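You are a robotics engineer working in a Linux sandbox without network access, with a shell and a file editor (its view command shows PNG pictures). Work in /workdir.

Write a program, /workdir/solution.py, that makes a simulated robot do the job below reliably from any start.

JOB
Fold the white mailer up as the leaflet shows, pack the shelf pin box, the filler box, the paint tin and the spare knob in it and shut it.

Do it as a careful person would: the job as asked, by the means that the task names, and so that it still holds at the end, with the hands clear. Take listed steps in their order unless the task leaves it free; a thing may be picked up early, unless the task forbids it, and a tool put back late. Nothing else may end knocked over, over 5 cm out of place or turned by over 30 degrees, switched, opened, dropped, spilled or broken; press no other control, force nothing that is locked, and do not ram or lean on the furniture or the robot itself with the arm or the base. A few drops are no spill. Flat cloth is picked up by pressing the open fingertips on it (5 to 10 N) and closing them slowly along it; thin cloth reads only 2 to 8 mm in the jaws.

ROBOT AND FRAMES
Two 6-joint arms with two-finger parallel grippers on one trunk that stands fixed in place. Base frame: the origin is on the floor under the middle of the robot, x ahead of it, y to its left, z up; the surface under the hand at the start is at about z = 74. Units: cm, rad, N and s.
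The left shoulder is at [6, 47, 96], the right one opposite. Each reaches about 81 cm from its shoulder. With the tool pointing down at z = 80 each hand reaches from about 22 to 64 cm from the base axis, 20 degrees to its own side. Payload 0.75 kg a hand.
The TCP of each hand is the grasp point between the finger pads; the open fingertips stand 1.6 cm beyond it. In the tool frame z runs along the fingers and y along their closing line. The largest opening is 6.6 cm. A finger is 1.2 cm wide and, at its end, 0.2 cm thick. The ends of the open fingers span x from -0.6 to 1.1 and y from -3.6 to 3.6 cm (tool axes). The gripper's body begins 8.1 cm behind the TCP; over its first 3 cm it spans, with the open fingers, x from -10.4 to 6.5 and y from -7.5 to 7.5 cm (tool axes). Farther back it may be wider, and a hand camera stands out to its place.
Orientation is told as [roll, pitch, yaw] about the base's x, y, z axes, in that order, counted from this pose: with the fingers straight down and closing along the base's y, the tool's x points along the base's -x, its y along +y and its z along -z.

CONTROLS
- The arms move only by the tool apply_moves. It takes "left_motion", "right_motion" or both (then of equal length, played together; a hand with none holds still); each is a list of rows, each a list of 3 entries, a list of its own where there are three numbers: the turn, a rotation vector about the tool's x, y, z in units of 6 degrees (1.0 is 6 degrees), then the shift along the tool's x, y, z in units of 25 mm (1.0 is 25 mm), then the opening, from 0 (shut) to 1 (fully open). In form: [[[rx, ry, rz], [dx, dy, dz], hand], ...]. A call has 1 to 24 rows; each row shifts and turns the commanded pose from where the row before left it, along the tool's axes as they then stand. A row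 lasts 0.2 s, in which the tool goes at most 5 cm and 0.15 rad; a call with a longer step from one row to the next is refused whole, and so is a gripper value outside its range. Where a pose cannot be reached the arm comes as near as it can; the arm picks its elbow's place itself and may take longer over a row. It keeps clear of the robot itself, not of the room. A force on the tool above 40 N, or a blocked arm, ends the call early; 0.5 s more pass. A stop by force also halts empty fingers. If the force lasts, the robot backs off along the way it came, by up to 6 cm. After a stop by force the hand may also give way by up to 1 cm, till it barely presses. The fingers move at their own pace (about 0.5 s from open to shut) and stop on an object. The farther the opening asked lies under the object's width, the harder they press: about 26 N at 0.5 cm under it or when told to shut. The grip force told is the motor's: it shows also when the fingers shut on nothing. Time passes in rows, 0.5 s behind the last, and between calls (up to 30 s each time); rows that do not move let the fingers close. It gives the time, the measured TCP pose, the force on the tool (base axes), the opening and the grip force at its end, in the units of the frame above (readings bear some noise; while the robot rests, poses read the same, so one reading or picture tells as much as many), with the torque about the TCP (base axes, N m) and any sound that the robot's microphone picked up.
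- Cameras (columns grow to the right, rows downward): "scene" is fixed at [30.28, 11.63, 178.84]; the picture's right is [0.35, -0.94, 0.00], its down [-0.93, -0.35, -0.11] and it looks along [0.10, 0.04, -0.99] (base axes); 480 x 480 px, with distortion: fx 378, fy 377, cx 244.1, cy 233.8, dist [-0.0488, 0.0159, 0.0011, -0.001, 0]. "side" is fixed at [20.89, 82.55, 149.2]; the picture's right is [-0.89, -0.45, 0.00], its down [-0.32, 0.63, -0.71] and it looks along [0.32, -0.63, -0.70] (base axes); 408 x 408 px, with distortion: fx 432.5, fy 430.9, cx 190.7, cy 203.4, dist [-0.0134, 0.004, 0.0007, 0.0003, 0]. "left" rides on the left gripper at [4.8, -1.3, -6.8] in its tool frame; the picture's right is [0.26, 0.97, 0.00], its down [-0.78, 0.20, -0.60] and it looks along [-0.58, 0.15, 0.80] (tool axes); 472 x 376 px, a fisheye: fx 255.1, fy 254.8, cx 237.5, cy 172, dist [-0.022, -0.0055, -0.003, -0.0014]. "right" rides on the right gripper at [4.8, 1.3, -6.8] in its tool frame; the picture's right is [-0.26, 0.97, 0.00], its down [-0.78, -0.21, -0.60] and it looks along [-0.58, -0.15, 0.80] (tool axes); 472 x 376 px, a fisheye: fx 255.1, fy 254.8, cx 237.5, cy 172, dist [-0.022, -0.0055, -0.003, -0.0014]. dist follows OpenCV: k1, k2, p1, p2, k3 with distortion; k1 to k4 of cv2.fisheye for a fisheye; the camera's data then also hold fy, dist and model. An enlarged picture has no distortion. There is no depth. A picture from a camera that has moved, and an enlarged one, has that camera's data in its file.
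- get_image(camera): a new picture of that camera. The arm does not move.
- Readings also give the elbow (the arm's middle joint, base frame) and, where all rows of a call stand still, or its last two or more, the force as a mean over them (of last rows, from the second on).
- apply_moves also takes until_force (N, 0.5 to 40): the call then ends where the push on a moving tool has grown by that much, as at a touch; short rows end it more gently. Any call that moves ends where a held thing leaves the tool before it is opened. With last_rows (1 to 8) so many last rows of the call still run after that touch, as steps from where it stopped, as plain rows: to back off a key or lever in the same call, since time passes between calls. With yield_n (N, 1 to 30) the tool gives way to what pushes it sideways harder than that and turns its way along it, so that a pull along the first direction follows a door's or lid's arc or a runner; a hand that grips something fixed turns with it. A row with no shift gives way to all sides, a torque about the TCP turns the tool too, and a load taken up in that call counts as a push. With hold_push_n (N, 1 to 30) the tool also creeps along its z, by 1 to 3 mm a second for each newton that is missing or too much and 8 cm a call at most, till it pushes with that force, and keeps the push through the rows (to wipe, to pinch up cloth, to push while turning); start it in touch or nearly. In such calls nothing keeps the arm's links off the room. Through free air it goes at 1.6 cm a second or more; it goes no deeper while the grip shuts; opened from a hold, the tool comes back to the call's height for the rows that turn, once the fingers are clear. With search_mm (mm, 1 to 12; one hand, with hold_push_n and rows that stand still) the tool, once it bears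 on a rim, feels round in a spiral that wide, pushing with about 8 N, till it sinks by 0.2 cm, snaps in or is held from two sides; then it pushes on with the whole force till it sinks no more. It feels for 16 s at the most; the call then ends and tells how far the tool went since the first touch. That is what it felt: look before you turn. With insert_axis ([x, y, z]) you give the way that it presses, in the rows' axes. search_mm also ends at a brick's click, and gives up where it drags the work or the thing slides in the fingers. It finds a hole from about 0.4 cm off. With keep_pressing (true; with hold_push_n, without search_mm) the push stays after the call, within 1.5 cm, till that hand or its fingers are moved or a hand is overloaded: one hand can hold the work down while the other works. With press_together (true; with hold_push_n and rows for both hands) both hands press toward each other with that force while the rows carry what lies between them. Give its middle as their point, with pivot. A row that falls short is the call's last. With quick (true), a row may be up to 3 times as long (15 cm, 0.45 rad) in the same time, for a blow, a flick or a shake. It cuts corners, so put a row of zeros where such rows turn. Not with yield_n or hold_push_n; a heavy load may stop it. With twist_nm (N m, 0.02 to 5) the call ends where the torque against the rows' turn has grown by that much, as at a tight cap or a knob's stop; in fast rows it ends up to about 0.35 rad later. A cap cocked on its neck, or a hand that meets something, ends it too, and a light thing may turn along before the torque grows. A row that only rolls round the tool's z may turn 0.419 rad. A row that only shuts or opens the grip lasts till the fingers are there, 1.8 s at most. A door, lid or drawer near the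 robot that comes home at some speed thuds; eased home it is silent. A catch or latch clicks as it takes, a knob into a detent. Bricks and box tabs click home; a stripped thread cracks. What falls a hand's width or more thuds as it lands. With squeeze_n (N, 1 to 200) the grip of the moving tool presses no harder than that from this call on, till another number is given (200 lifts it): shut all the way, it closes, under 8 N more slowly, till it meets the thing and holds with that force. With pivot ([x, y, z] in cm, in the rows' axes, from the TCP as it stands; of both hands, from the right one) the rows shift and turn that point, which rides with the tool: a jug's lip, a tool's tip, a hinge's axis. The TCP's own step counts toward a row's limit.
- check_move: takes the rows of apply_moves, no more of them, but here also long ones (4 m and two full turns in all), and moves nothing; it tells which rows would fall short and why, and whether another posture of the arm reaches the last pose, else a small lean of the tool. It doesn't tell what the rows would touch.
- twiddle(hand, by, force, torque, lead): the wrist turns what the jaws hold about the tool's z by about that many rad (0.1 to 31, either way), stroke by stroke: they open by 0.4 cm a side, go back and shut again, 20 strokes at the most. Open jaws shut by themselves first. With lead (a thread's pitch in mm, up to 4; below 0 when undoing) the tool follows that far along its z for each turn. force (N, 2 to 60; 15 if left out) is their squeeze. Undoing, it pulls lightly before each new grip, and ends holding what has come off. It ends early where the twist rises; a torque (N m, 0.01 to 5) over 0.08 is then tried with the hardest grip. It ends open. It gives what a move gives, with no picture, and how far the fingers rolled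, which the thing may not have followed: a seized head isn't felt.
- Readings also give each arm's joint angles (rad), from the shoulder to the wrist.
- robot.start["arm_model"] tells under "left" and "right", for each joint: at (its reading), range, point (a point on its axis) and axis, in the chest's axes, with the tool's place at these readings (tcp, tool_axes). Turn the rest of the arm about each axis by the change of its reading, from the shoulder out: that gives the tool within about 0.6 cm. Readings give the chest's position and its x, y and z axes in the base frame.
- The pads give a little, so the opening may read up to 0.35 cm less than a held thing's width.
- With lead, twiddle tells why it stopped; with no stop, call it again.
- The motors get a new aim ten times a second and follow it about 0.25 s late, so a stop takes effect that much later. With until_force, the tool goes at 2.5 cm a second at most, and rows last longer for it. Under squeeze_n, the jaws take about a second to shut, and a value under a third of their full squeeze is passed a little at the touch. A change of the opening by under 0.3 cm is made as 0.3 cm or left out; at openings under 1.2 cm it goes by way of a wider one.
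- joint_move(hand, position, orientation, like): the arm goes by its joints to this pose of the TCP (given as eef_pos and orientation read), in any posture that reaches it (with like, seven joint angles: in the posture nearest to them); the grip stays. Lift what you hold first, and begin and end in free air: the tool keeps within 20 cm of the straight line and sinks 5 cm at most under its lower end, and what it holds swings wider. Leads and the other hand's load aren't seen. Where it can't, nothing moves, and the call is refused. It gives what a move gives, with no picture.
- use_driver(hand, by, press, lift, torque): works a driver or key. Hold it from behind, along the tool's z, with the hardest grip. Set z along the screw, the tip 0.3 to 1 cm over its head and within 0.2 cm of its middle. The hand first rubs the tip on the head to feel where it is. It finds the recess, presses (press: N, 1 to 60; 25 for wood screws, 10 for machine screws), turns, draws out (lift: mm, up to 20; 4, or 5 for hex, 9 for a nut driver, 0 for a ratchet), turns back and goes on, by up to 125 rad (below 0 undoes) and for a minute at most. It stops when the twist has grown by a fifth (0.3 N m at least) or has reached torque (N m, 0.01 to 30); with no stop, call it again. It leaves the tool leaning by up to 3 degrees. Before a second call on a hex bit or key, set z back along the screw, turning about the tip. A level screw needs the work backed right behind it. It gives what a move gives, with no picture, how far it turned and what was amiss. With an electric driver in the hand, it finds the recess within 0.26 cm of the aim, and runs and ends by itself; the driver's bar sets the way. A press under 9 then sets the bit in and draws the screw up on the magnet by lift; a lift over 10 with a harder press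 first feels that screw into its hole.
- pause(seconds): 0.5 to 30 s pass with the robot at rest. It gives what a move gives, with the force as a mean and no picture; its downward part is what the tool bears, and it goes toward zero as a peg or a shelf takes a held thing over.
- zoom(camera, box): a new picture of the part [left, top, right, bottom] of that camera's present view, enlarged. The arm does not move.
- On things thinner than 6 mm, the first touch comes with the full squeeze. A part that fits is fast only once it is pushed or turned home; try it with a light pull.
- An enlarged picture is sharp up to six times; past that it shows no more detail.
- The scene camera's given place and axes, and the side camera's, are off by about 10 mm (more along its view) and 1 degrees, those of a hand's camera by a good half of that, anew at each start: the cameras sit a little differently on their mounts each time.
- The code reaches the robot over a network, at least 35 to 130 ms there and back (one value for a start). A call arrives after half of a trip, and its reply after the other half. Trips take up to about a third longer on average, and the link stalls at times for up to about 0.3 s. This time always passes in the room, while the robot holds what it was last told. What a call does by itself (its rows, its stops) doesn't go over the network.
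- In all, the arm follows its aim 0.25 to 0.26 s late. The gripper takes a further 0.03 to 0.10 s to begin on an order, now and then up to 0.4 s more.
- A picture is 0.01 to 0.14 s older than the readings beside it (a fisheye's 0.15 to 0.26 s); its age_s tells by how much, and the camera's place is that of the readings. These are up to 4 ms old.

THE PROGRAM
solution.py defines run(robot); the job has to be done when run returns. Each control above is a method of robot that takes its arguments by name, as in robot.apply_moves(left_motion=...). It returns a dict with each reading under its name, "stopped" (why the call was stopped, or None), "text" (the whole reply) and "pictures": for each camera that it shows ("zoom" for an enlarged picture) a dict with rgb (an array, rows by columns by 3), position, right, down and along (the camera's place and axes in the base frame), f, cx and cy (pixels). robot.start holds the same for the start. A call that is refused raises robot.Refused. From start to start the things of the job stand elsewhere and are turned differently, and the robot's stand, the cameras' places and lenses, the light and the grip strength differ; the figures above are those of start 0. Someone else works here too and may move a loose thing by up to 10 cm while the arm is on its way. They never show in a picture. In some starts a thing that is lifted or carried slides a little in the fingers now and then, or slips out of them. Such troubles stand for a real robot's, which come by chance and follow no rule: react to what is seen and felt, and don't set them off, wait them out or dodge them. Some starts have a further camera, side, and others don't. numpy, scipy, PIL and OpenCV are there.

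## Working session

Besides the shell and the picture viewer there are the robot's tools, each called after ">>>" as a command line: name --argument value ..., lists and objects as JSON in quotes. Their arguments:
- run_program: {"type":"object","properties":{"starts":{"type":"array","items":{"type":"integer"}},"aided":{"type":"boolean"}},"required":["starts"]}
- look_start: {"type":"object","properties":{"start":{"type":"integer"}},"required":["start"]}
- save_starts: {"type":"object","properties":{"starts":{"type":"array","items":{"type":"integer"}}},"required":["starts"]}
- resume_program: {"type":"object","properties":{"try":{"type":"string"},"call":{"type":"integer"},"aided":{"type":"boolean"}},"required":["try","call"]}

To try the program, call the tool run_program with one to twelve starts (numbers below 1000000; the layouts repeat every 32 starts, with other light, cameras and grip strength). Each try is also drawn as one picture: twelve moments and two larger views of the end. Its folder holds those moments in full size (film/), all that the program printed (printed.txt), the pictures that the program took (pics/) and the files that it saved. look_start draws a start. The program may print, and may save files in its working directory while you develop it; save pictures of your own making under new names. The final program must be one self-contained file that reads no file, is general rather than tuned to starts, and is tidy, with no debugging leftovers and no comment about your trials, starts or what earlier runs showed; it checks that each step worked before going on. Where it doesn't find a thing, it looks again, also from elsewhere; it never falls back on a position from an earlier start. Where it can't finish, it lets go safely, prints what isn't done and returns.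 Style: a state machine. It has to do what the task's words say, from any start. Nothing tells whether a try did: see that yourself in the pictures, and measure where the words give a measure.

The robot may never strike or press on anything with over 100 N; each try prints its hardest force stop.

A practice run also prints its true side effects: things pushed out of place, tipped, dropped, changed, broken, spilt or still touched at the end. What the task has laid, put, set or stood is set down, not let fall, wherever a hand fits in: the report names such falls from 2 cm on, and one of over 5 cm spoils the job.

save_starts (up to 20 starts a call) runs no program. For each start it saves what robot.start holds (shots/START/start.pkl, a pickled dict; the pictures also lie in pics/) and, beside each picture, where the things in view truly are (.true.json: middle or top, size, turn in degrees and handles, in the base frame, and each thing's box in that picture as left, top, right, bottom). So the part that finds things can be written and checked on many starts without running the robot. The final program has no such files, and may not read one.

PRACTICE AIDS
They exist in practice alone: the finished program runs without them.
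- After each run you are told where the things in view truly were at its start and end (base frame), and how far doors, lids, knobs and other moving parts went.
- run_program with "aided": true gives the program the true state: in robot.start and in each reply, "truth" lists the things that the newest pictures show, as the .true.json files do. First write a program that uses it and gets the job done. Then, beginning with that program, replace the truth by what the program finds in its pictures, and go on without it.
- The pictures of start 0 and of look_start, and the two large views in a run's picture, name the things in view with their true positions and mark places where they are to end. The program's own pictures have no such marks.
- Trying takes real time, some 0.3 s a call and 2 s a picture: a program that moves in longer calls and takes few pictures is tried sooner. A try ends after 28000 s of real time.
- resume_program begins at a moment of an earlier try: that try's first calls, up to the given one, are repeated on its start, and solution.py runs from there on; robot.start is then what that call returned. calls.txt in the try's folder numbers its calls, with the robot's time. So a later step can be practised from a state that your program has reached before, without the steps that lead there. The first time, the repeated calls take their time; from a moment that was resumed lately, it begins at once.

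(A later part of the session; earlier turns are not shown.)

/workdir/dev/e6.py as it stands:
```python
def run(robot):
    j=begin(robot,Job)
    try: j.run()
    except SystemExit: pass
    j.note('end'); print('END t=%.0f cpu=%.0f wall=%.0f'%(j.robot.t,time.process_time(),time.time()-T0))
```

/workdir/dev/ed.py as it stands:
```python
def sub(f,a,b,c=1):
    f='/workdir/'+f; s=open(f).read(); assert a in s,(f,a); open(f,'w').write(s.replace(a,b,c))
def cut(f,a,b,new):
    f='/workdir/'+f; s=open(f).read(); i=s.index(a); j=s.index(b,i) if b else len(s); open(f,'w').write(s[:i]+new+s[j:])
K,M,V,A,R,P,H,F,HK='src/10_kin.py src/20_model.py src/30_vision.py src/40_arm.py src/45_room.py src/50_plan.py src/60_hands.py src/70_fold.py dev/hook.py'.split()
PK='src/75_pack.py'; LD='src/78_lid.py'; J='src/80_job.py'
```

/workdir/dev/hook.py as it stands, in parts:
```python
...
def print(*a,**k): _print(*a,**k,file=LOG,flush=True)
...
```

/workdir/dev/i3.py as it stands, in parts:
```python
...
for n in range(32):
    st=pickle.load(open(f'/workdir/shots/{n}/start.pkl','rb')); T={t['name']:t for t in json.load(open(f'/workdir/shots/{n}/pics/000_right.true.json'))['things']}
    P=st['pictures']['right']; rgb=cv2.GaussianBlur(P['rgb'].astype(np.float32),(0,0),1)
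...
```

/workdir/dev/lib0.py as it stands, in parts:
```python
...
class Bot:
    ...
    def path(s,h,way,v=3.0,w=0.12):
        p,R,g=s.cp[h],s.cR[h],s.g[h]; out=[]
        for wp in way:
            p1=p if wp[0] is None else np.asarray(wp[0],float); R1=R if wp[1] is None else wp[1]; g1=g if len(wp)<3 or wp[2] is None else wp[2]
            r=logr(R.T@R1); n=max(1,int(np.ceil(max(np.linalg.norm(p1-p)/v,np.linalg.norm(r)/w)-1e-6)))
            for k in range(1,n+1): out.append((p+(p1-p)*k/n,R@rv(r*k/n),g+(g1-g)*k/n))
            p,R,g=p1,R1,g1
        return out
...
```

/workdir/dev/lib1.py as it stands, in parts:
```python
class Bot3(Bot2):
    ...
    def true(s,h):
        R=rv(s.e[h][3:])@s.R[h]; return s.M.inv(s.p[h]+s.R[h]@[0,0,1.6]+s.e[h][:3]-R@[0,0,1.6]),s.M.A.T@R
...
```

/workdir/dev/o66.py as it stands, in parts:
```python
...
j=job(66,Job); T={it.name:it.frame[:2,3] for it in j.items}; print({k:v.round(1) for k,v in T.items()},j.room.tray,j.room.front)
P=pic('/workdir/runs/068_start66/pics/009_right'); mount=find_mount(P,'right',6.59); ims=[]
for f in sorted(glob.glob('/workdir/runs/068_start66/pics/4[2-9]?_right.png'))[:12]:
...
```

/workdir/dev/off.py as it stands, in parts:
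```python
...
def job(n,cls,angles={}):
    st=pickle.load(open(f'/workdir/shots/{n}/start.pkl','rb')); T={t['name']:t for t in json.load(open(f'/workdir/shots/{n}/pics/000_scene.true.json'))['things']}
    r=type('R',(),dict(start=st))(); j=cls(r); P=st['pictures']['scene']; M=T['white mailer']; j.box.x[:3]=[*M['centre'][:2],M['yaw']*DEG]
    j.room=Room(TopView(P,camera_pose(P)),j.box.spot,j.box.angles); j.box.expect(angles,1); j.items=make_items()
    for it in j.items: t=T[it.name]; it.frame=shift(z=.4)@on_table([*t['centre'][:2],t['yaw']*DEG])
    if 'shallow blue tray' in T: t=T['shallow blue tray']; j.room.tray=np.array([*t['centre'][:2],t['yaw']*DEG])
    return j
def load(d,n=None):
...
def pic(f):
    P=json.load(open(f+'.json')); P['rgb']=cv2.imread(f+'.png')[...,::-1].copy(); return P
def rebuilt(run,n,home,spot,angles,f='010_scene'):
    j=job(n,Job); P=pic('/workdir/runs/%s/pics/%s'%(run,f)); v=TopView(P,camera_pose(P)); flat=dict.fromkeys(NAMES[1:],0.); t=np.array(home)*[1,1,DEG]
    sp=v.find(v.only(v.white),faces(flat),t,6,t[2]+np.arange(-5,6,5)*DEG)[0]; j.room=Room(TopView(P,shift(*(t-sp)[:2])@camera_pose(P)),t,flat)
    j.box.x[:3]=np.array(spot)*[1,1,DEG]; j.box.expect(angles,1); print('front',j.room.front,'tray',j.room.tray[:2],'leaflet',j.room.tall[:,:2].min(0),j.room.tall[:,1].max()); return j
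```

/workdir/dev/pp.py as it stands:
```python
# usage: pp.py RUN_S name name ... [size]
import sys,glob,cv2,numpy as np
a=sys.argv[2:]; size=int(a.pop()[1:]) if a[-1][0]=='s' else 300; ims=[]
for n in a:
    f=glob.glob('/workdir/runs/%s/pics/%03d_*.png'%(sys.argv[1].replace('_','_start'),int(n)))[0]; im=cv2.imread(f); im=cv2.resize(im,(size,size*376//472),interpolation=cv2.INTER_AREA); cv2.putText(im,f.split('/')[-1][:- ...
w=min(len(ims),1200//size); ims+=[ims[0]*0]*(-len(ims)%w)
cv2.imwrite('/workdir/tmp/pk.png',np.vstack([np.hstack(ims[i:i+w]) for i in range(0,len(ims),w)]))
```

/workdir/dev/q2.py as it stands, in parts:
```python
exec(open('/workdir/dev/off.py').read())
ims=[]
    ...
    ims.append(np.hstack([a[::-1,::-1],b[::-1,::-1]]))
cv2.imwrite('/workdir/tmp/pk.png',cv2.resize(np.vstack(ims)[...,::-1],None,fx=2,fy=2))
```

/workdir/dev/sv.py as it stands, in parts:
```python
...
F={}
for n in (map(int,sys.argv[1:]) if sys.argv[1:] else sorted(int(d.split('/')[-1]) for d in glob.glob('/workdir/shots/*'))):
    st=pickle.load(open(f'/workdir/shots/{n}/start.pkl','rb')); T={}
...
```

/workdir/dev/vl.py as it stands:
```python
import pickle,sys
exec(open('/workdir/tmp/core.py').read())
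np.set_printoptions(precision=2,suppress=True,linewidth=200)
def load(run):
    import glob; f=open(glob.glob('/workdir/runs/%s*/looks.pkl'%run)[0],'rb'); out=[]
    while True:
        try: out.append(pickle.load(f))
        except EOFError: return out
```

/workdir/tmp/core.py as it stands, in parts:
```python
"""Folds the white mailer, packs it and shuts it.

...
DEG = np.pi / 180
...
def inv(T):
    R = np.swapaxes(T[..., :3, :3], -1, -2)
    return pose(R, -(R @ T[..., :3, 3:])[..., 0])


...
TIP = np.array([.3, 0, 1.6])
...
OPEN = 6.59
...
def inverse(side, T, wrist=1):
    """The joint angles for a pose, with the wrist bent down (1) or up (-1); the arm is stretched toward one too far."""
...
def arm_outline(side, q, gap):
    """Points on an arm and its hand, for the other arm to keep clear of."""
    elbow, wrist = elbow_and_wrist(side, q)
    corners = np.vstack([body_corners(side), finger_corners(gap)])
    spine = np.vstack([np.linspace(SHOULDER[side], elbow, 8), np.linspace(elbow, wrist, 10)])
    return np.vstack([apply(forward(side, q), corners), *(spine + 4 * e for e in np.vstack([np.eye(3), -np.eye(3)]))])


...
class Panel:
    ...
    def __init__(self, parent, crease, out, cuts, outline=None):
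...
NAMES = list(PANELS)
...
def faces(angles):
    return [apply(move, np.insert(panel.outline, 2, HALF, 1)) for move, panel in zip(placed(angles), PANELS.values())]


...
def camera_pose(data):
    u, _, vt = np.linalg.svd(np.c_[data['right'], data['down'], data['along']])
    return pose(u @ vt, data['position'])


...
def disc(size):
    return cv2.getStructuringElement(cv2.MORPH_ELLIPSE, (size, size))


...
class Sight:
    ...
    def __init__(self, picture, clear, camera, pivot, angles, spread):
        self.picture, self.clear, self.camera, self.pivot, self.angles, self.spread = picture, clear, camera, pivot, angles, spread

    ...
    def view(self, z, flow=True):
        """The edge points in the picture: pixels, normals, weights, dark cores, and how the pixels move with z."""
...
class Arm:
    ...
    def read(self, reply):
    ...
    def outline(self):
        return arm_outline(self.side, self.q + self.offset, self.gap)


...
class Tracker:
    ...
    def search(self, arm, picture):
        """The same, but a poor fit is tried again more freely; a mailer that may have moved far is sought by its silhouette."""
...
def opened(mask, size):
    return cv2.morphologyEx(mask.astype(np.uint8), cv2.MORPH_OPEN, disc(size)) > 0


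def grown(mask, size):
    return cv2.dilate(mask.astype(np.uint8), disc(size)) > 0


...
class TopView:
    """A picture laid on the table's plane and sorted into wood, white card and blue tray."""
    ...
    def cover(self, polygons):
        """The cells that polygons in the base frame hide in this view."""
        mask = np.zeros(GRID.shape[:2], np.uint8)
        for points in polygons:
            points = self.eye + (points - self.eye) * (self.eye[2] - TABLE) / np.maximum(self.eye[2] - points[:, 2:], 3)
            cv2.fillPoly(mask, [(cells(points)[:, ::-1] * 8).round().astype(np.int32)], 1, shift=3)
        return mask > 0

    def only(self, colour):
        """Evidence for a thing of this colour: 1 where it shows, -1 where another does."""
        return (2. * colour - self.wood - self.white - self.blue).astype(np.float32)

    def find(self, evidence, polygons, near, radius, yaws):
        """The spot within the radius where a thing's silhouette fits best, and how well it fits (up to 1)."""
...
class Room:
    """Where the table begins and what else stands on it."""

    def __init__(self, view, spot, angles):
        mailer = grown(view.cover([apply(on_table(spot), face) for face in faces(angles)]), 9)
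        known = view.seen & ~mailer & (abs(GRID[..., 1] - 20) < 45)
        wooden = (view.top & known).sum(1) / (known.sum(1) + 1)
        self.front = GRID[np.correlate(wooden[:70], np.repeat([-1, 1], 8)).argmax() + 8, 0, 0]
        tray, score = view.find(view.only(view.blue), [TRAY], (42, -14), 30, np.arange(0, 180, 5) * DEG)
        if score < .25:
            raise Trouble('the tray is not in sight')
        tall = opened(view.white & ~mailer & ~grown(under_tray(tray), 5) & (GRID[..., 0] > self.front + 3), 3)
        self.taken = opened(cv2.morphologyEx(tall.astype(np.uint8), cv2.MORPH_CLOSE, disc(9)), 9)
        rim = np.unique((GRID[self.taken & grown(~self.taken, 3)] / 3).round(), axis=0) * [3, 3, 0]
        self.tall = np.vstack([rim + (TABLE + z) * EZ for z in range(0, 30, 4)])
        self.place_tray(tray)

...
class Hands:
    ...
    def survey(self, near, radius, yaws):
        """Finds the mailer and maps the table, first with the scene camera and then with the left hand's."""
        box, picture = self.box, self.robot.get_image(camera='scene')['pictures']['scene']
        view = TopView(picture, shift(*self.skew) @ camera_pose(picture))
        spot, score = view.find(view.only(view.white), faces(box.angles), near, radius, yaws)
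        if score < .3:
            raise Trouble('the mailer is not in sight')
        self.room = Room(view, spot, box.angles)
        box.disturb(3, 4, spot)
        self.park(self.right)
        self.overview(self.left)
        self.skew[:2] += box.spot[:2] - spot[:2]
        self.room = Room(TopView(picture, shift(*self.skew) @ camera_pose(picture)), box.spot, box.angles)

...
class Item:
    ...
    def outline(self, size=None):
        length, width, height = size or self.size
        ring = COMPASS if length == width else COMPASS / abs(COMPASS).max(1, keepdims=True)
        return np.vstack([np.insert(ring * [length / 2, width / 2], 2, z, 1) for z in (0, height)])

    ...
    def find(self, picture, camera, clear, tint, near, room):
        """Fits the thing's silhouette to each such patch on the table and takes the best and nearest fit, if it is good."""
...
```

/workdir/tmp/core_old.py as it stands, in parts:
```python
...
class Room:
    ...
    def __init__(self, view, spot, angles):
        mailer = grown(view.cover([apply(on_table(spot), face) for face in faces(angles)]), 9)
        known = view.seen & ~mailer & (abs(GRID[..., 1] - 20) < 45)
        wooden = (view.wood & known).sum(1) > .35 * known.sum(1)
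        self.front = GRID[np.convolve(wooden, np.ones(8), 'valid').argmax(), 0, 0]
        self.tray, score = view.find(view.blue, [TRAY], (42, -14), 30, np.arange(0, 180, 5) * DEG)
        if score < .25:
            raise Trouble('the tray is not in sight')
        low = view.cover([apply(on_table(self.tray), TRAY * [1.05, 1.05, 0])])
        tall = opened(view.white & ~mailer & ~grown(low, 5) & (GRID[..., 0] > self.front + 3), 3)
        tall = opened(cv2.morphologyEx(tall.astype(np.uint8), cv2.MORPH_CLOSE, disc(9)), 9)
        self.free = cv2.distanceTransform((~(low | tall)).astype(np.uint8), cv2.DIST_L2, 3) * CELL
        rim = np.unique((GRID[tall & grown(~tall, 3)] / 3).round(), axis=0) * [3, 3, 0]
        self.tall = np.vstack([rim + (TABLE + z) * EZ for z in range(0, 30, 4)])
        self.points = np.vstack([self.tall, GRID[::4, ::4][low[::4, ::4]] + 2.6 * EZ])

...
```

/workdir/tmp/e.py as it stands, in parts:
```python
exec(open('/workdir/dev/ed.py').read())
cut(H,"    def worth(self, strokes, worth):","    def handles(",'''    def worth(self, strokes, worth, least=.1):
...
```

```bash
cd /workdir && cat src/40_arm.py
```

```text
# ---------------------------------------------------------------- driving an arm

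STIFFNESS = np.array([43, 265, 227, 35, 100, 35])
BACKLASH = -np.array([.15, .07, .15, .3, .17, .38]) * DEG


class Trouble(Exception):
    """A step went wrong in a way that calls for letting go and looking again."""


class Unseen(Trouble):
    """A picture does not show the mailer as it was expected."""


def servo_lag(q, heading):
    """How far the joints rest from their command, by weight and by friction against their last heading."""
    hand = (spin(1, q[1] + q[2]) @ spin(2, q[3]) @ spin(1, q[4]))[0, 2]
    elbow = np.sin(q[1] + q[2]) + .35 * hand
    shoulder = elbow + 1.3 * np.sin(q[1] + CRANK)
    weight = np.array([0, 11.5 * shoulder, 16 * elbow - 4.5, 0, 4 * hand, 0])
    return 1e-3 * (weight - heading * np.array([5.2, 2 + 5.7 * shoulder, 6.5, 2, 1, 4]))


class Arm:
    """Moves one arm by joint aims, leading the command by what the soft joints lag."""

    def __init__(self, robot, side):
        self.robot, self.side = robot, side
        self.offset = np.zeros(6)    # the joints' true angles less their readings
        self.trim = np.zeros(6)      # what the last picture showed beyond that
        self.bias = np.zeros(6)      # the lag that the model misses
        self.heading = np.zeros(6)
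        self.push = 0.               # downward force, in N
        self.leaning = False         # keeps the big joints' friction lead as it is
        self.gripping = False
        self.seen = False
        self.adrift = True           # the command is only roughly known, as at the start or after a stop
        self.partner = None
        self.clicks = 0
        self.read(robot.start)
        self.command, self.aim, self.grip = self.reading, self.q.copy(), min(self.gap, OPEN)
        self.mount = self.sample = None

    def read(self, reply):
        R = Rotation.from_euler('xyz', reply[self.side + '_orientation']).as_matrix() @ DOWN
        self.reading = pose(R, reply[self.side + '_eef_pos'] + R @ TIP)
        self.wrist = 1 if reply[self.side + '_joint angles'][5] > 0 else -1
        self.q = inverse(self.side, self.reading, self.wrist)
        self.gap = reply[self.side + '_opening']
        self.force, self.torque = (np.array(reply[self.side + name]) for name in ('_wrist_force', '_torque'))
        self.clicks += ''.join(re.findall(r'heard:.*', reply.get('text', ''))).count('click')

    def swing(self, q):
        """Goes by the joints, which also gives the arm a known command."""
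        T = forward(self.side, q)
        angles = Rotation.from_matrix(T[:3, :3] @ DOWN).as_euler('xyz')
        reply = self.robot.joint_move(hand=self.side, position=apply(T, [-TIP])[0].tolist(), orientation=angles.tolist(),
                                      like=np.insert(q * JOINT_SENSE[self.side], 2, 0).tolist())
        self.read(reply)
        self.command, self.aim, self.heading, self.bias, self.adrift = T, self.q.copy(), np.zeros(6), np.zeros(6), False
        if reply['stopped']:
            self.halted(reply)
            raise Trouble(reply['stopped'])

    def halted(self, reply):
        """A stop sets the commands of both arms to where the hands are."""
        self.partner.read({**reply, 'text': ''})
        for arm in (self, self.partner):
            arm.command, arm.adrift = arm.reading, True

    def relax(self):
        self.push, self.leaning, self.gripping = 0., False, False

    def resync(self):
        """Swings a little up or, if the arm is stretched, back."""
        step = EZ if self.q[2] > .7 else 2 * unit(SHOULDER[self.side] - self.reading[:3, 3])
        self.swing(inverse(self.side, shift(*step) @ self.reading, self.wrist))

    def cross(self, q, gap):
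        """Goes to joint angles through free air, swinging where the wrist passes its straight position."""
        if q[4] * self.aim[4] < 0:
            near, far = (self.aim + (q - self.aim) * np.clip((s * STRAIGHT * self.wrist - self.aim[4]) / (q[4] - self.aim[4]), 0, 1)
                         for s in (1, -1))
            self.follow([near], gap, speed=4.5, turn=.14)
            self.swing(far)
        self.follow([q], gap, speed=4.5, turn=.14)

    def links(self):
        return self.q + BACKLASH * self.heading

    def pose(self):
        """Where the hand truly is, as well as is known."""
        return nudged(forward(self.side, self.links() + self.offset), self.trim)

    def aimed_pose(self):
        return nudged(forward(self.side, self.aim + self.offset), self.trim)

    def aim_for(self, T, wrist=None):
        return inverse(self.side, nudged(T, -self.trim), wrist or self.wrist) - self.offset

    def learn_lag(self):
        self.bias += wrap(self.links() - self.aim)

    def settle(self):
        """Makes up for what the hand has come to rest off its aim; False if that is too much for free air."""
        miss = np.linalg.norm(gap_between(self.pose(), self.aimed_pose())[:3])
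        if .35 < miss < 2:
            self.learn_lag()
            self.follow([self.aim] * 2)
        return miss < 2

    def level(self):
        """Rocks the pressing hand until both of its open fingers bear."""
        step, last = .9 * DEG, 0
        for _ in range(9):
            T = self.aimed_pose()
            axis = unit(np.cross(T[:3, 1], EZ))
            twist = self.torque @ axis
            step, last = step / (1 + (twist * last < 0)), twist
            aim = self.aim_for(about(T[:3, 3], axis * step * np.sign(twist)) @ T)
            if abs(twist) < .25 or joint_room(aim) < -.12:
                break
            self.follow([aim] * 2)

    def commanded(self, q, last):
        step = q - last
        step[:3] *= not self.leaning
        self.heading = np.clip(self.heading + step / .001, -1, 1)
        lead = -BACKLASH * self.heading - servo_lag(q, self.heading) - self.bias
        return forward(self.side, q + lead - tip_jacobian(self.side, q)[2] * self.push / 100 / STIFFNESS)

    def follow(self, aims, gaps=None, push=None, speed=2., turn=.1, **options):
        """Goes through joint aims, at most speed (cm) and turn (rad) a row, with these jaw gaps and pushes."""
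        gaps = np.broadcast_to(self.grip if gaps is None else gaps, len(aims))
        pushes = np.broadcast_to(self.push if push is None else push, len(aims))
        if joint_room(np.array(aims)).min() < min(-.17, joint_room(self.aim)):
            raise Trouble('a pose is out of reach')
        targets = []
        for q, gap, self.push in zip(aims, gaps, pushes):
            q0, gap0 = self.aim, self.grip
            way = forward(self.side, np.linspace(q0, q, 9))
            steps = np.array([gap_between(a, b) for a, b in zip(way, way[1:])])
            n = int(8 * max(np.linalg.norm(steps[:, :3], axis=1).max() / speed,
                            np.linalg.norm(steps[:, 3:], axis=1).max() / turn)) + 1
            for f in (np.arange(n) + 1) / n:
                target = self.commanded(q0 + f * (q - q0), self.aim)
                self.aim, self.grip = q0 + f * (q - q0), gap0 + f * (gap - gap0)
                targets.append((target, self.grip))
        self.play(targets, options)

    def play(self, targets, options):
        """Sends commanded poses and gaps as rows; it goes on after card has left fingers that were not to hold it."""
        while targets:
            rows, done, command = [], [], self.command
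            for k, (target, gap) in enumerate(targets):
                way = between(command, target, 4.6, .145)
                if len(rows) + len(way) > 24:
                    break
                for T in way:
                    step = shift(*TIP) @ inv(command) @ T @ shift(*-TIP)
                    rows.append([(rotvec(step[:3, :3]) / (6 * DEG)).tolist(), (step[:3, 3] / 2.5).tolist(),
                                 float(np.clip(gap / OPEN, 0, 1))])
                    command = T
                    done.append(k + 1)
            reply = self.robot.apply_moves(**{self.side + '_motion': rows}, **options)
            self.read(reply)
            self.command, why, row = command, reply['stopped'], len(rows)
            if why:
                self.halted(reply)
                if self.gripping or 'left the tool' not in why:
                    self.relax()
                    self.aim = self.links()
                    raise Trouble(why)
                if self.partner.push:
                    self.partner.follow([self.partner.aim] * 2)
                row = min(row, int(next(iter(re.findall(r'row (\d+)', why)), row)))
            targets = targets[max(done[row - 1] - bool(why), 1):]

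    def trace(self, poses, gaps=None, **options):
        """Goes through poses in the base frame."""
        self.follow(self.aim_for(np.array(poses)), gaps, **options)

    def line(self, T, gap=None, **options):
        way = between(self.aimed_pose(), T, options.get('speed', 2.) * .95, options.get('turn', .1) * .95)
        self.trace(way, np.linspace(self.grip, self.grip if gap is None else gap, len(way) + 1)[1:], **options)

    def jaws(self, gap, squeeze=200, rows=3):
        self.follow([self.aim] * rows, gap, squeeze_n=squeeze)

    def wait(self, seconds):
        self.read(self.robot.pause(seconds=seconds))

    def calibrate(self):
        self.resync()
        self.jaws(OPEN)
        self.sample = self.picture()
        self.mount = find_mount(self.sample, self.side, self.gap)

    def picture(self):
        """A picture is older than the readings, so the hand has to rest first."""
        self.wait(.5)
        return self.robot.get_image(camera=self.side)['pictures'][self.side]

    def outline(self):
        return arm_outline(self.side, self.q + self.offset, self.gap)


# ---------------------------------------------------------------- keeping track of the mailer

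LEAST_SHARE = .5    # of the edges that a picture should show


class Tracker:
    """Estimates the mailer's place and folds, and the arms' joint offsets, from the hand cameras."""

    def __init__(self, arms):
        self.arms = arms
        self.x = np.zeros(16)    # the mailer's x, y, yaw and height, then each arm's offsets
        self.P = np.diag(np.r_[1, 1, 1, .2, np.tile(np.array([.6, .6, .8, 1.5, 1.5, 1.5]) * DEG, 2)] ** 2)
        self.angles = dict.fromkeys(NAMES[1:], 0.)
        self.doubt = dict.fromkeys(NAMES[1:], .3)
        self.slide = np.zeros(3)
        self.outcomes = []    # the folds that the last stroke may have left
        self.locked = set()   # creases that the closed sides hold fast

    @property
    def spot(self):
        return self.x[:3]

    @property
    def frame(self):
        return shift(z=self.x[3]) @ on_table(self.x[:3])

    def disturb(self, cm, degrees, spot=None):
        """The mailer may have slid and turned by about this much."""
        if spot is not None:
            self.x[:3] = spot
        self.slide = np.hypot(self.slide, [cm, cm, degrees * DEG])

    def expect(self, angles, doubt):
        for name in set(angles) - self.locked:
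            narrow = name.startswith('top')    # no picture tells this crease from the next
            self.angles[name], self.doubt[name] = angles[name], min(doubt, 5.5) if narrow else doubt

    def lock(self, angles):
        self.expect(angles, 1)
        self.locked |= set(angles)

    def hand(self, arm):
        return inv(self.frame) @ arm.pose()

    def prior(self, arm, hand, folds=()):
        loose = np.r_[[.5] * 3, [1.3 * DEG] * 3] * (1 if arm.seen else 2)
        spread = np.r_[self.slide + 1e-3, loose, np.array(list(self.doubt.values())) * DEG]
        return hand @ arm.mount, hand[:3, 3], {**self.angles, **{name: folds[name] for name in set(folds) - self.locked}}, spread

    def fit(self, arm, picture):
        """The best fit over the possible outcomes; None if there is none."""
        fitters = [EdgeFit(picture, *self.prior(arm, self.hand(arm), folds)) for folds in self.outcomes or [{}]]
        fits = [dict(fit, fitter=fitter, spot=self.spot.copy()) for fitter in fitters for fit in [fitter.solve()] if fit]
        return max(fits, key=lambda fit: fit['score'], default=None)

    def search(self, arm, picture):
        """The same, but a poor fit is tried again more freely; a mailer that may have moved far is sought by its silhouette."""
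        spot, slide = self.spot.copy(), self.slide
        fits = [self.fit(arm, picture)]
        if slide[0] > 2:
            view = TopView(picture, arm.pose() @ arm.mount)
            self.x[:3], _ = view.find(view.only(view.white), faces(self.angles), spot, 12, spot[2] + np.arange(-24, 25, 4) * DEG)
        if slide[0] > 2 or slide[0] < 1 and fits[0] and fits[0]['share'] < LEAST_SHARE + .1:
            self.slide = np.array([1.2, 1.2, 4 * DEG])
            fits.append(self.fit(arm, picture))
            self.x[:3], self.slide = spot, slide
        return max(filter(None, fits), key=lambda fit: fit['score'], default=None)

    def look(self, arm, level=True):
        """Takes a picture with this hand and, if the mailer is recognised in it, updates everything."""
        fit = self.search(arm, arm.picture())
        if fit is None or fit['share'] < LEAST_SHARE:
            return False
        if fit['good'].sum() < 15 or not level:    # a glimpse or a tipped mailer confirms a known place, but measures nothing
            return self.slide[0] < .8
        self.x[:3] = fit['spot']
        move, angles = fit['fitter'].state(fit['z'])
        for name, sd in zip(NAMES[1:], np.sqrt(np.diag(fit['covariance'])[9:]) / DEG):
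            due, found = (fit[key][fit['owner'] == INDEX[name]].sum() for key in ('weight', 'good'))
            doubt = self.doubt[name]
            if due > 8 and found < .22 * due:    # the panel is not where it is thought to be
                angles[name], doubt = self.angles[name], min(30, max(1.3 * doubt, 6 + .3 * abs(self.angles[name])))
            elif sd < .5 * doubt:
                doubt = max(1.5 * sd, .3 + .01 * angles[name])
            self.expect({name: angles[name]}, doubt)
        unsure = [{name: angle for name, angle in folds.items() if self.doubt[name] > 5} for folds in self.outcomes]
        self.outcomes = [folds for folds in unsure if folds]
        hand = self.hand(arm)
        A = np.c_[np.array([[1, 0, 0, 0, 0, 0], [0, 1, 0, 0, 0, 0], [-hand[1, 3], hand[0, 3], 0, 0, 0, 1]]).T, np.eye(6)]
        self.update(arm, move @ hand, A @ fit['covariance'][:9, :9] @ A.T)
        return True

    def update(self, arm, hand, noise):
        own = slice(4, 10) if arm.side == 'left' else slice(10, 16)

        def predicted(x):
            return inv(shift(z=x[3]) @ on_table(x[:3])) @ forward(arm.side, arm.links() + x[own])

        self.P[:3, :3] += np.diag(self.slide ** 2)
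        now = predicted(self.x)
        H = np.stack([gap_between(now, predicted(self.x + e)) / 1e-5 for e in 1e-5 * np.eye(16)], 1)
        S = H @ self.P @ H.T + noise + np.diag(np.r_[[.2] * 3, [.5 * DEG] * 3] ** 2)
        gain = self.P @ H.T @ np.linalg.inv(S)
        self.x += gain @ gap_between(now, hand)
        self.P -= gain @ H @ self.P
        self.slide = np.zeros(3)
        self.arms['left'].offset, self.arms['right'].offset = self.x[4:10].copy(), self.x[10:].copy()
        arm.trim = gap_between(forward(arm.side, arm.links() + arm.offset), self.frame @ hand)
        arm.seen = True
```

```bash
cd /workdir && python - <<'E'
exec(open('/workdir/dev/ed.py').read())
sub(R,"def __init__(self, view, spot, angles):","def __init__(self, view, spot, angles, arms):")
sub(R,"""        self.taken = opened(cv2.morphologyEx(tall.astype(np.uint8), cv2.MORPH_CLOSE, disc(9)), 9)
""","""        tall = opened(cv2.morphologyEx(tall.astype(np.uint8), cv2.MORPH_CLOSE, disc(9)), 9)
        gleam = grown(view.cover(arms[:, None]), 37)    # a patch that lies wholly on the arms is not a thing
        self.taken = binary_propagation(tall & ~gleam, mask=tall)
""")
sub(H,"""        self.room = Room(view, spot, box.angles)
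""","""        arms = np.vstack([arm.outline() for arm in self.arms.values()])
        self.room = Room(view, spot, box.angles, arms)
""")
sub(H,"camera_pose(picture)), box.spot, box.angles)","camera_pose(picture)), box.spot, box.angles, arms)")
sub('dev/off.py',"j.box.spot,j.box.angles); j.box.expect","j.box.spot,j.box.angles,np.vstack([a.outline() for a in j.arms.values()])); j.box.expect")
sub('dev/off.py',"camera_pose(P)),t,flat)","camera_pose(P)),t,flat,np.vstack([a.outline() for a in j.arms.values()]))")
E
grep -n "Room(" dev/*.py | cut -c1-150; grep -n "def camera_pose" -A5 src/*.py; grep -n "def find_mount" -A22 src/*.py | cut -c1-170; cat runs/101_start164/pics/004_left.json | head -c 700
```

```text
dev/hook.py:150:        j.room=Room(TopView(P,shift(*(t-sp)[:2])@camera_pose(P)),t,flat); j.box.x[:3]=r.spot()
dev/off.py:7:    j.room=Room(TopView(P,camera_pose(P)),j.box.spot,j.box.angles,np.vstack([a.outline() for a in j.arms.values()])); j.box.expect(angles
dev/off.py:31:    sp=v.find(v.only(v.white),faces(flat),t,6,t[2]+np.arange(-5,6,5)*DEG)[0]; j.room=Room(TopView(P,shift(*(t-sp)[:2])@camera_pose(P)),t
dev/sv.py:12:        r=Room(TopView(P,shift(*-d[:2])@camera_pose(P)),t,flat); tr=T['shallow blue tray']; e=r.tray-[*tr['centre'][:2],tr['yaw']*DEG]; e
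dev/t9.py:8:    try: r=Room(v,spot,flat)
src/30_vision.py:24:def camera_pose(data):
src/30_vision.py-25-    u, _, vt = np.linalg.svd(np.c_[data['right'], data['down'], data['along']])
src/30_vision.py-26-    return pose(u @ vt, data['position'])
src/30_vision.py-27-
src/30_vision.py-28-
src/30_vision.py-29-def project(picture, camera, points):
src/30_vision.py:85:def find_mount(picture, side, gap):
src/30_vision.py-86-    """A hand camera's pose in its hand's frame, from the outline of the open fingers."""
src/30_vision.py-87-    s = 1 if side == 'left' else -1
src/30_vision.py-88-    nominal = camera_pose(dict(position=np.array([4.8, -1.3 * s, -6.8]) - TIP, right=[.26 * s, .97, 0],
src/30_vision.py-89-                               down=[-.78, .205 * s, -.6], along=[-.58, .15 * s, .8]))
src/30_vision.py-90-    lines = [((-.34, 0, 0), (.34, 0, 0), (0, -1, 0)), ((-.557, .019, -.2), (-2.593, .576, -6), (-1, -1, 0)),
src/30_vision.py-91-             ((.571, .382, -.4), (1.243, 1.714, -3.6), (1, 0, .3))]
src/30_vision.py-92-    points, along, outward = (np.vstack(part) for part in zip(*[
src/30_vision.py-93-        (np.linspace(a, b, 12) * [1, y, 1] + [0, y * gap / 2, 0], np.tile(np.subtract(b, a) * [1, y, 1], (12, 1)),
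src/30_vision.py-94-         np.tile(np.multiply(n, [1, y, 1]), (12, 1))) for y in (1, -1) for a, b, n in lines]))
src/30_vision.py-95-    image = picture['rgb'].max(2).astype(np.float32)
src/30_vision.py-96-    spread = np.r_[[.6] * 3, [.6 * DEG] * 3]
src/30_vision.py-97-
src/30_vision.py-98-    def see(z, where=points):
src/30_vision.py-99-        return project(picture, nudged(nominal, z * spread), where)
src/30_vision.py-100-
src/30_vision.py-101-    z = np.zeros(6)
src/30_vision.py-102-    normals = -across(see(z), see(z, points + .01 * along), see(z, points + .01 * outward))
src/30_vision.py-103-    grid = np.stack(np.meshgrid(*[np.arange(-1.8, 1.81, .2)] * 3), -1).reshape(-1, 3)
src/30_vision.py-104-    pixels = project(picture, nominal, points - grid[:, None])
src/30_vision.py-105-    level = np.log(cv2.GaussianBlur(image, (0, 0), 1.5) + 15)
src/30_vision.py-106-    contrast = np.minimum(sample(level, pixels - 4 * normals) - sample(level, pixels + 4 * normals), .8)
src/30_vision.py-107-    z[:3] = grid[contrast.sum(1).argmax()] / spread[:3]
{"position": [22.71, 8.31, 113.97], "right": [-0.253, 0.9667, 0.0383], "down": [0.7891, 0.1832, 0.5863], "along": [0.5598, 0.1786, -0.8092], "f": 255.1, "cx": 237.5, "cy": 172.0, "fy": 254.8, "dist": [-0.022, -0.0055, -0.003, -0.0014], "model": "fisheye", "age_s": 0.245}
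```

```bash
cd /workdir && sed -i '150s/,t,flat); j.box.x/,t,flat,np.vstack([a.outline() for a in j.arms.values()])); j.box.x/' dev/hook.py && sed -n 144,152p dev/hook.py | cut -c1-260; cat src/[1-8]*.py > tmp/core.py; cat > dev/q3.py <<'E'
exec(open('/workdir/dev/off.py').read())
import glob
flat=dict.fromkeys(NAMES[1:],0.); seen=set(); ims=[]
def nominal(side):
    s=1 if side=='left' else -1
    return camera_pose(dict(position=np.array([4.8,-1.3*s,-6.8])-TIP,right=[.26*s,.97,0],down=[-.78,.205*s,-.6],along=[-.58,.15*s,.8]))
homes={}
for f in glob.glob('/workdir/shots/*/pics/000_scene.true.json'):
    M={t['name']:t for t in json.load(open(f))['things']}['white mailer']; homes[int(f.split('/')[3])%32]=np.array([*M['centre'][:2],M['yaw']*DEG])
cases=[(d,int(d.split('start')[-1]),'010_scene','004_left','009_right') for d in sorted(glob.glob('/workdir/runs/*_start*'))[::-1] if re.search(r'start\d+$',d)]
cases+=[(d,int(d.split('/')[-1]),'000_scene','000_left','000_right') for d in glob.glob('/workdir/shots/*')]
cases+=[(d,n,'000_scene','000_left','000_right') for d,n,*_ in cases[:120]]
N=0
for d,n,a,b,c in cases:
    if (n,a) in seen or not all(os.path.exists(f'{d}/pics/{x}.json') for x in (a,b,c)): continue
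    seen.add((n,a)); P=pic(f'{d}/pics/{a}'); v=TopView(P,camera_pose(P)); t=homes[n%32]; N+=1
    sp=v.find(v.only(v.white),faces(flat),t,12,t[2]+np.arange(-10,11,5)*DEG)[0]
    arms=np.vstack([arm_outline(s,inverse(s,camera_pose(json.load(open(f'{d}/pics/{x}.json')))@inv(nominal(s)),1),OPEN) for s,x in (('left',b),('right',c))])
    try: r0=Room(v,sp,flat,np.array([[-100,0,80.]])); r1=Room(v,sp,flat,arms)
    except Trouble as e: print(n,a,e); continue
    c0,c1=(cv2.connectedComponents(r.taken.astype(np.uint8))[0]-1 for r in (r0,r1))
    if c0!=1 or c1!=1 or r1.tall[:,0].min()<58:
        print(n,a,c0,c1,r1.tall[:,0].min() if len(r1.tall) else None,r1.front)
        im=np.clip(v.rgb,0,255).astype(np.uint8); g=grown(v.cover(arms[:,None]),37); im[g&~opened(g,1)|(g&grown(~g,3))]=(0,255,0); im[r0.taken]=(0,0,255); im[r1.taken]=(255,0,0); ims.append(im[::-1,::-1])
print(N)
if ims: cv2.imwrite('/workdir/tmp/pk.png',np.vstack([np.hstack((ims+[ims[0]*0]*3)[i:i+4]) for i in range(0,len(ims),4)])[...,::-1])
E
OMP_NUM_THREADS=1 python dev/q3.py
```

```text
def survey_(j,*a):
    r=j.robot
    if not r.fake: print(' survey'); return _survey(j,*a)
    if j.room is None:
        if j.setbacks<int(os.environ.get('BLIND',0)) or FZ and FZ.random()<.2: raise Trouble('moved out of sight')
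        P=j.cams['scene']; v=TopView(P,camera_pose(P)); flat=dict.fromkeys(NAMES[1:],0.); t=r.r.home; sp=v.find(v.only(v.white),faces(flat),t,6,t[2]+np.arange(-5,6,5)*DEG)[0]
        j.room=Room(TopView(P,shift(*(t-sp)[:2])@camera_pose(P)),t,flat,np.vstack([a.outline() for a in j.arms.values()])); j.box.x[:3]=r.spot()
        if FZ:
            j.room.front+=FZ.normal()*.7; j.room.place_tray(j.room.tray+FZ.normal(size=3)*[.5,.5,.03])
164 010_scene 2 1 72.0 27.0
146 010_scene 2 2 69.0 26.0
143 010_scene 2 2 63.0 19.0
141 010_scene 2 2 66.0 19.5
139 010_scene 3 3 48.0 20.0
134 010_scene 2 2 48.0 27.5
132 010_scene 2 1 72.0 27.0
128 010_scene 2 2 72.0 26.0
109 010_scene 2 2 69.0 21.5
107 010_scene 2 2 66.0 22.5
106 010_scene 2 2 39.0 31.5
97 010_scene 2 1 60.0 17.0
91 010_scene 1 1 57.0 21.0
77 010_scene 2 2 69.0 23.0
70 010_scene 2 2 72.0 27.5
69 010_scene 2 2 72.0 24.0
1005 010_scene 2 2 69.0 23.0
45 010_scene 2 2 69.0 22.0
43 010_scene 2 2 66.0 22.0
38 010_scene 4 4 48.0 28.0
32 010_scene 2 2 72.0 27.0
1083 000_scene 1 1 57.0 21.5
1050 000_scene 2 1 66.0 25.5
23 000_scene 2 2 63.0 20.5
17 000_scene 2 2 66.0 21.5
1064 000_scene 2 2 78.0 31.5
1020 000_scene 2 2 63.0 20.5
1005 000_scene 2 2 69.0 23.0
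70 000_scene 2 2 72.0 27.5
1058 000_scene 2 2 66.0 21.5
6 000_scene 2 2 72.0 28.0
1052 000_scene 2 2 66.0 23.0
1015 000_scene 2 2 63.0 22.0
1004 000_scene 2 2 66.0 22.0
1055 000_scene 2 2 72.0 27.5
1035 000_scene 2 2 66.0 24.0
1099 000_scene 2 2 66.0 22.5
1051 000_scene 1 1 57.0 21.5
1075 000_scene 2 1 66.0 22.0
12 000_scene 2 2 63.0 21.0
1094 000_scene 2 2 72.0 27.0
28 000_scene 3 3 60.0 22.5
1098 000_scene 3 3 72.0 33.0
164 000_scene 2 1 72.0 27.0
146 000_scene 2 2 69.0 26.0
143 000_scene 2 2 63.0 19.0
141 000_scene 2 2 66.0 19.5
139 000_scene 3 3 48.0 20.0
134 000_scene 2 2 48.0 27.5
128 000_scene 2 2 72.0 26.0
109 000_scene 2 2 69.0 21.5
107 000_scene 2 2 66.0 22.5
106 000_scene 2 2 39.0 31.5
97 000_scene 2 1 60.0 17.0
91 000_scene 1 1 57.0 21.0
77 000_scene 2 2 69.0 23.0
69 000_scene 2 2 72.0 24.0
336
```

```bash
cd /workdir && python -c "
import cv2
im=cv2.imread('tmp/pk.png'); cv2.imwrite('tmp/pk2.png',im[:170*6])"
```

```text
(no output)
```

View /workdir/tmp/pk2.png

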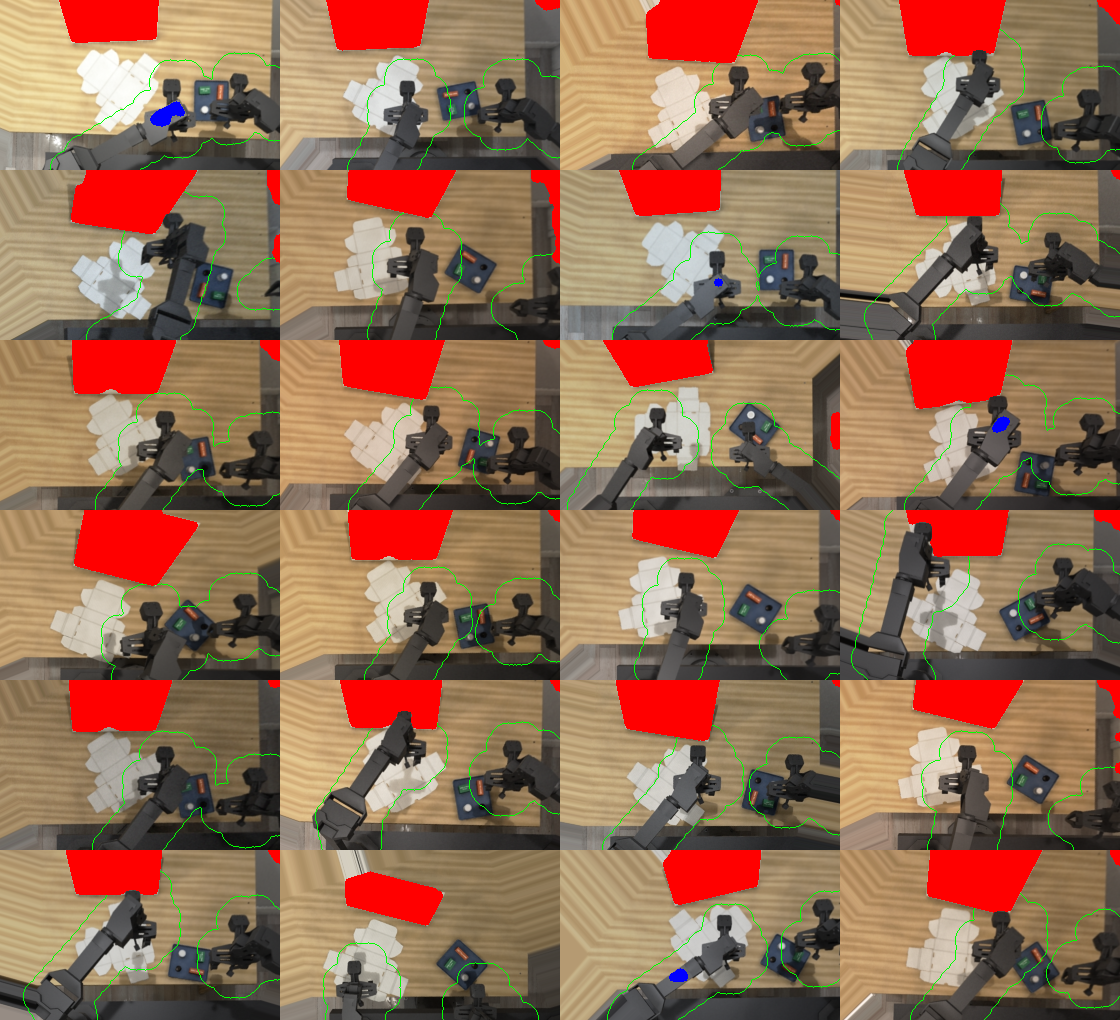

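```bash
cd /workdir && cat dev/pc.py | head -20; ls runs/101_start146/pics | grep png | tail -32 | tr '\n' ' '; echo; ls runs/101_start147/pics | grep png | tail -32 | tr '\n' ' '; cat tmp/fz800.txt | cut -c1-200 | tail -5
```

```text
# pictures by call number: pc.py RUN_S from to
import sys,glob,re,subprocess
d='/workdir/runs/'+sys.argv[1].replace('_','_start'); calls=[int(l.split()[0]) for l in open(d+'/calls.txt') if re.search('get_image|zoom',l)]
pics=sorted(int(f.split('/')[-1].split('_')[0]) for f in glob.glob(d+'/pics/*.png') if '/000_' not in f)
L=[(c,p) for c,p in zip(calls,pics) if int(sys.argv[2])<=c<=int(sys.argv[3])]; print(L); subprocess.run(['python','/workdir/dev/pp.py',sys.argv[1]]+[str(p) for c,p in L]+sys.argv[4:])
507_right.png 524_left.png 532_left.png 541_left.png 548_left.png 552_left.png 561_left.png 570_left.png 579_left.png 586_left.png 593_left.png 600_right.png 609_left.png 619_left.png 623_left.png 630_left.png 637_left.png 645_left.png 651_right.png 660_left.png 672_left.png 676_left.png 683_left.png 691_left.png 698_left.png 702_left.png 713_left.png 718_left.png 733_left.png 736_left.png 742_left.png 748_left.png 
508_right.png 522_left.png 530_left.png 538_left.png 547_left.png 555_right.png 570_left.png 579_left.png 588_right.png 597_left.png 608_left.png 612_left.png 618_left.png 624_left.png 633_left.png 638_right.png 645_left.png 655_left.png 659_left.png 666_left.png 672_left.png 679_left.png 683_left.png 695_left.png 698_left.png 701_left.png 704_left.png 708_left.png 719_left.png 722_left.png 728_left.png 735_left.png 805 drags 1 3 at survey_ < find < step Trouble 1 standing the front and back walls up: the hand does not fit in 1 at fitting < best_pry < stand_walls < step Trouble 1 standing the front and back walls
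809 drags 12 1 folding the lid's wings: a pose is out of reach 1 at follow < trace < trace < pinch < drag < drag_ < bring Trouble 1 END t=732 cpu=36 wall=64
845 drags 12 1 standing the front and back walls up: no free way for the left hand 1 at travel < reach < reach_ < pinch < bend < stand_walls < step Trouble 1 END t=666 cpu=40 wall=70
851 drags 13 1 closing the sides: no free way for the left hand 1 at travel < reach < reach_ < pinch < drag < drag_ < bring Trouble 1 END t=695 cpu=42 wall=69
```

```bash
cd /workdir && python dev/pp.py 101_146 579 586 609 623 660 676 702 718 s300 && cp tmp/pk.png tmp/a.png && python dev/pp.py 101_147 547 570 597 612 645 659 683 698 s300 && python -c "
import cv2,numpy as np
a,b=cv2.imread('tmp/a.png'),cv2.imread('tmp/pk.png'); cv2.imwrite('tmp/pk.png',np.vstack([a,b]))"; grep "^805" tmp/fz800.txt | cut -c1-900; cat dev/fz.sh
```

```text
805 drags 1 3 at survey_ < find < step Trouble 1 standing the front and back walls up: the hand does not fit in 1 at fitting < best_pry < stand_walls < step Trouble 1 standing the front and back walls up: the hand does not fit in 1 at fitting < best_pry < stand_walls < step Trouble 1 standing the front and back walls up: the hand does not fit in 1 at fitting < best_pry < stand_walls < step Trouble 1 standing the front and back walls up: the hand does not fit in 1 at fitting < best_pry < stand_walls < step Trouble 1 standing the front and back walls up: the hand does not fit in 1 at fitting < best_pry < stand_walls < step Trouble 1 standing the front and back walls up: the hand does not fit in 1 at fitting < best_pry < stand_walls < step Trouble 1 Giving up after dev limit. 1 END t=132 cpu=8 wall=15
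# usage: fz.sh FROM TO | fz.sh "list"
cd /workdir; export OMP_NUM_THREADS=1; cat src/[1-8]*.py > tmp/core.py; cat tmp/core.py dev/hook.py dev/e6.py > tmp/fuzzed.py
(if [ -n "$2" ]; then seq $1 $2; else echo $1 | tr ' ' '\n'; fi) | xargs -P2 -I{} sh -c 'SOL=/workdir/tmp/fuzzed.py FUZZ={} TROUBLES=${TR:-8} WD=/workdir/tmp/d{} python dev/fake.py $(({}%32)) > tmp/o{}.txt 2>&1; if grep -q "Giving\|Trouble.*: [^m]" tmp/d{}/log.txt || ! grep -q "FAKE ok" tmp/o{}.txt; then echo {} $(grep -v "FAKE limit\|FAKE ok" tmp/o{}.txt | tail -1 | cut -c1-150) drags $(grep -c "^drag" tmp/d{}/log.txt) $(grep -h "Troub\|Giving\|END" tmp/d{}/log.txt | grep -v moved | sed "s/Trouble while//; s/Not done.*//" | uniq -c | cut -c1-110); else rm -r tmp/d{} tmp/o{}.txt; fi'
echo done
```

View /workdir/tmp/pk.png

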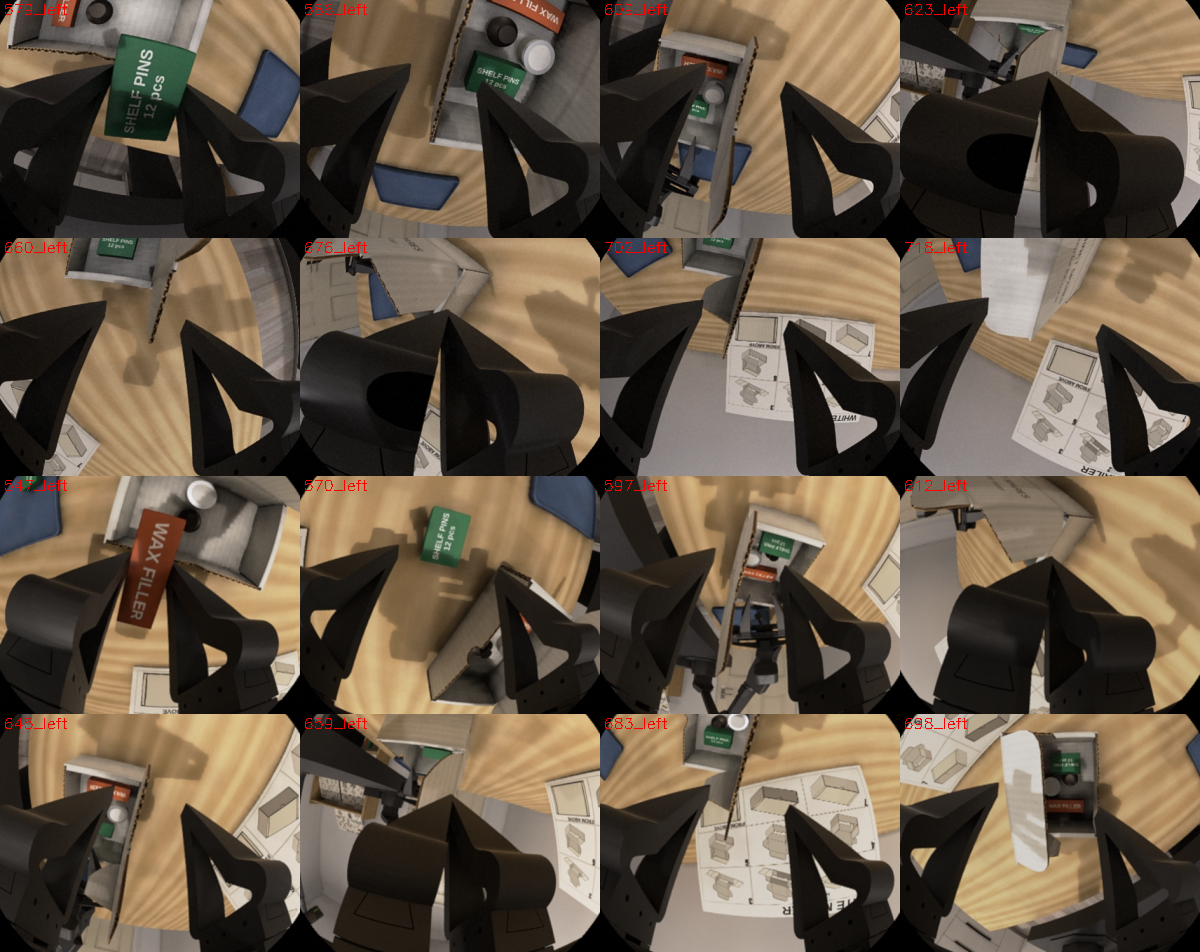

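```bash
cd /workdir && cat tmp/d805/log.txt | cut -c1-200 | head -50; ps aux | grep "fake.py" | grep -o "FUZZ=[0-9]*" | sort -u
```

```text
STATE prepare t=0 n=0 cpu=1 wall=0
STATE find t=1 n=8 cpu=1 wall=0
Trouble while finding the mailer: moved out of sight
   at survey_ < find < step Trouble
STATE find t=1 n=8 cpu=1 wall=0
Trouble while finding the mailer: moved out of sight
   at survey_ < find < step Trouble
STATE find t=4 n=10 cpu=1 wall=0
Trouble while finding the mailer: moved out of sight
   at survey_ < find < step Trouble
STATE find t=4 n=12 cpu=1 wall=0
HOME [  36.3   36.9 -117. ]
STATE stand_walls t=8 n=16 cpu=1 wall=2
 stroke front ear L {} w1 m0.21
    miss out -0.40 along -0.52 z -0.46 tilt -0.7 F [-0. -0.  0.] push 12
    miss out -0.28 along -0.36 z -0.32 tilt -0.5 F [-0. -0.  0.] push 12
STATE stand_walls t=19 n=27 cpu=1 wall=2
 stroke front ear L {'F': 41, 'feL': 31} w1 m0.29
STATE stand_walls t=34 n=37 cpu=2 wall=5
 stroke front ear L {'F': 87, 'feL': 3} w1 m0.15
STATE stand_walls t=53 n=48 cpu=3 wall=7
 stroke back ear R {} w1 m0.51
    miss out -0.15 along 1.01 z -0.98 tilt -0.2 F [-0. -0.  0.] push 12
STATE stand_walls t=62 n=56 cpu=3 wall=7
drag by front to [ 36.  60. -80.]
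 stroke front {} w1 m0.18
 stroke back ear R {'B': 41, 'beR': 31} w1 m0.30
STATE stand_walls t=88 n=74 cpu=5 wall=10
 stroke back ear R {'B': 41, 'beR': 31} w1 m0.43
MOVED [ 33.77  52.35 -65.24]
Trouble while standing the front and back walls up: moved
   at fuzz < look_ < look < reach < reach_ < pinch < bend Unseen
STATE stand_walls t=92 n=76 cpu=5 wall=10
 stroke back ear R {'B': 41, 'beR': 31} w1 m0.43
MOVED [ 27.99  54.74 -87.78]
Trouble while standing the front and back walls up: moved
   at fuzz < look_ < look < reach < reach_ < pinch < bend Unseen
STATE stand_walls t=99 n=82 cpu=5 wall=11
Trouble while standing the front and back walls up: the hand does not fit in
   at fitting < best_pry < stand_walls < step Trouble
STATE stand_walls t=102 n=86 cpu=6 wall=12
Trouble while standing the front and back walls up: the hand does not fit in
   at fitting < best_pry < stand_walls < step Trouble
STATE stand_walls t=108 n=92 cpu=6 wall=13
Trouble while standing the front and back walls up: the hand does not fit in
   at fitting < best_pry < stand_walls < step Trouble
STATE stand_walls t=111 n=95 cpu=6 wall=13
Trouble while standing the front and back walls up: the hand does not fit in
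   at fitting < best_pry < stand_walls < step Trouble
STATE stand_walls t=116 n=101 cpu=7 wall=14
FUZZ=
FUZZ=879
FUZZ=880
```

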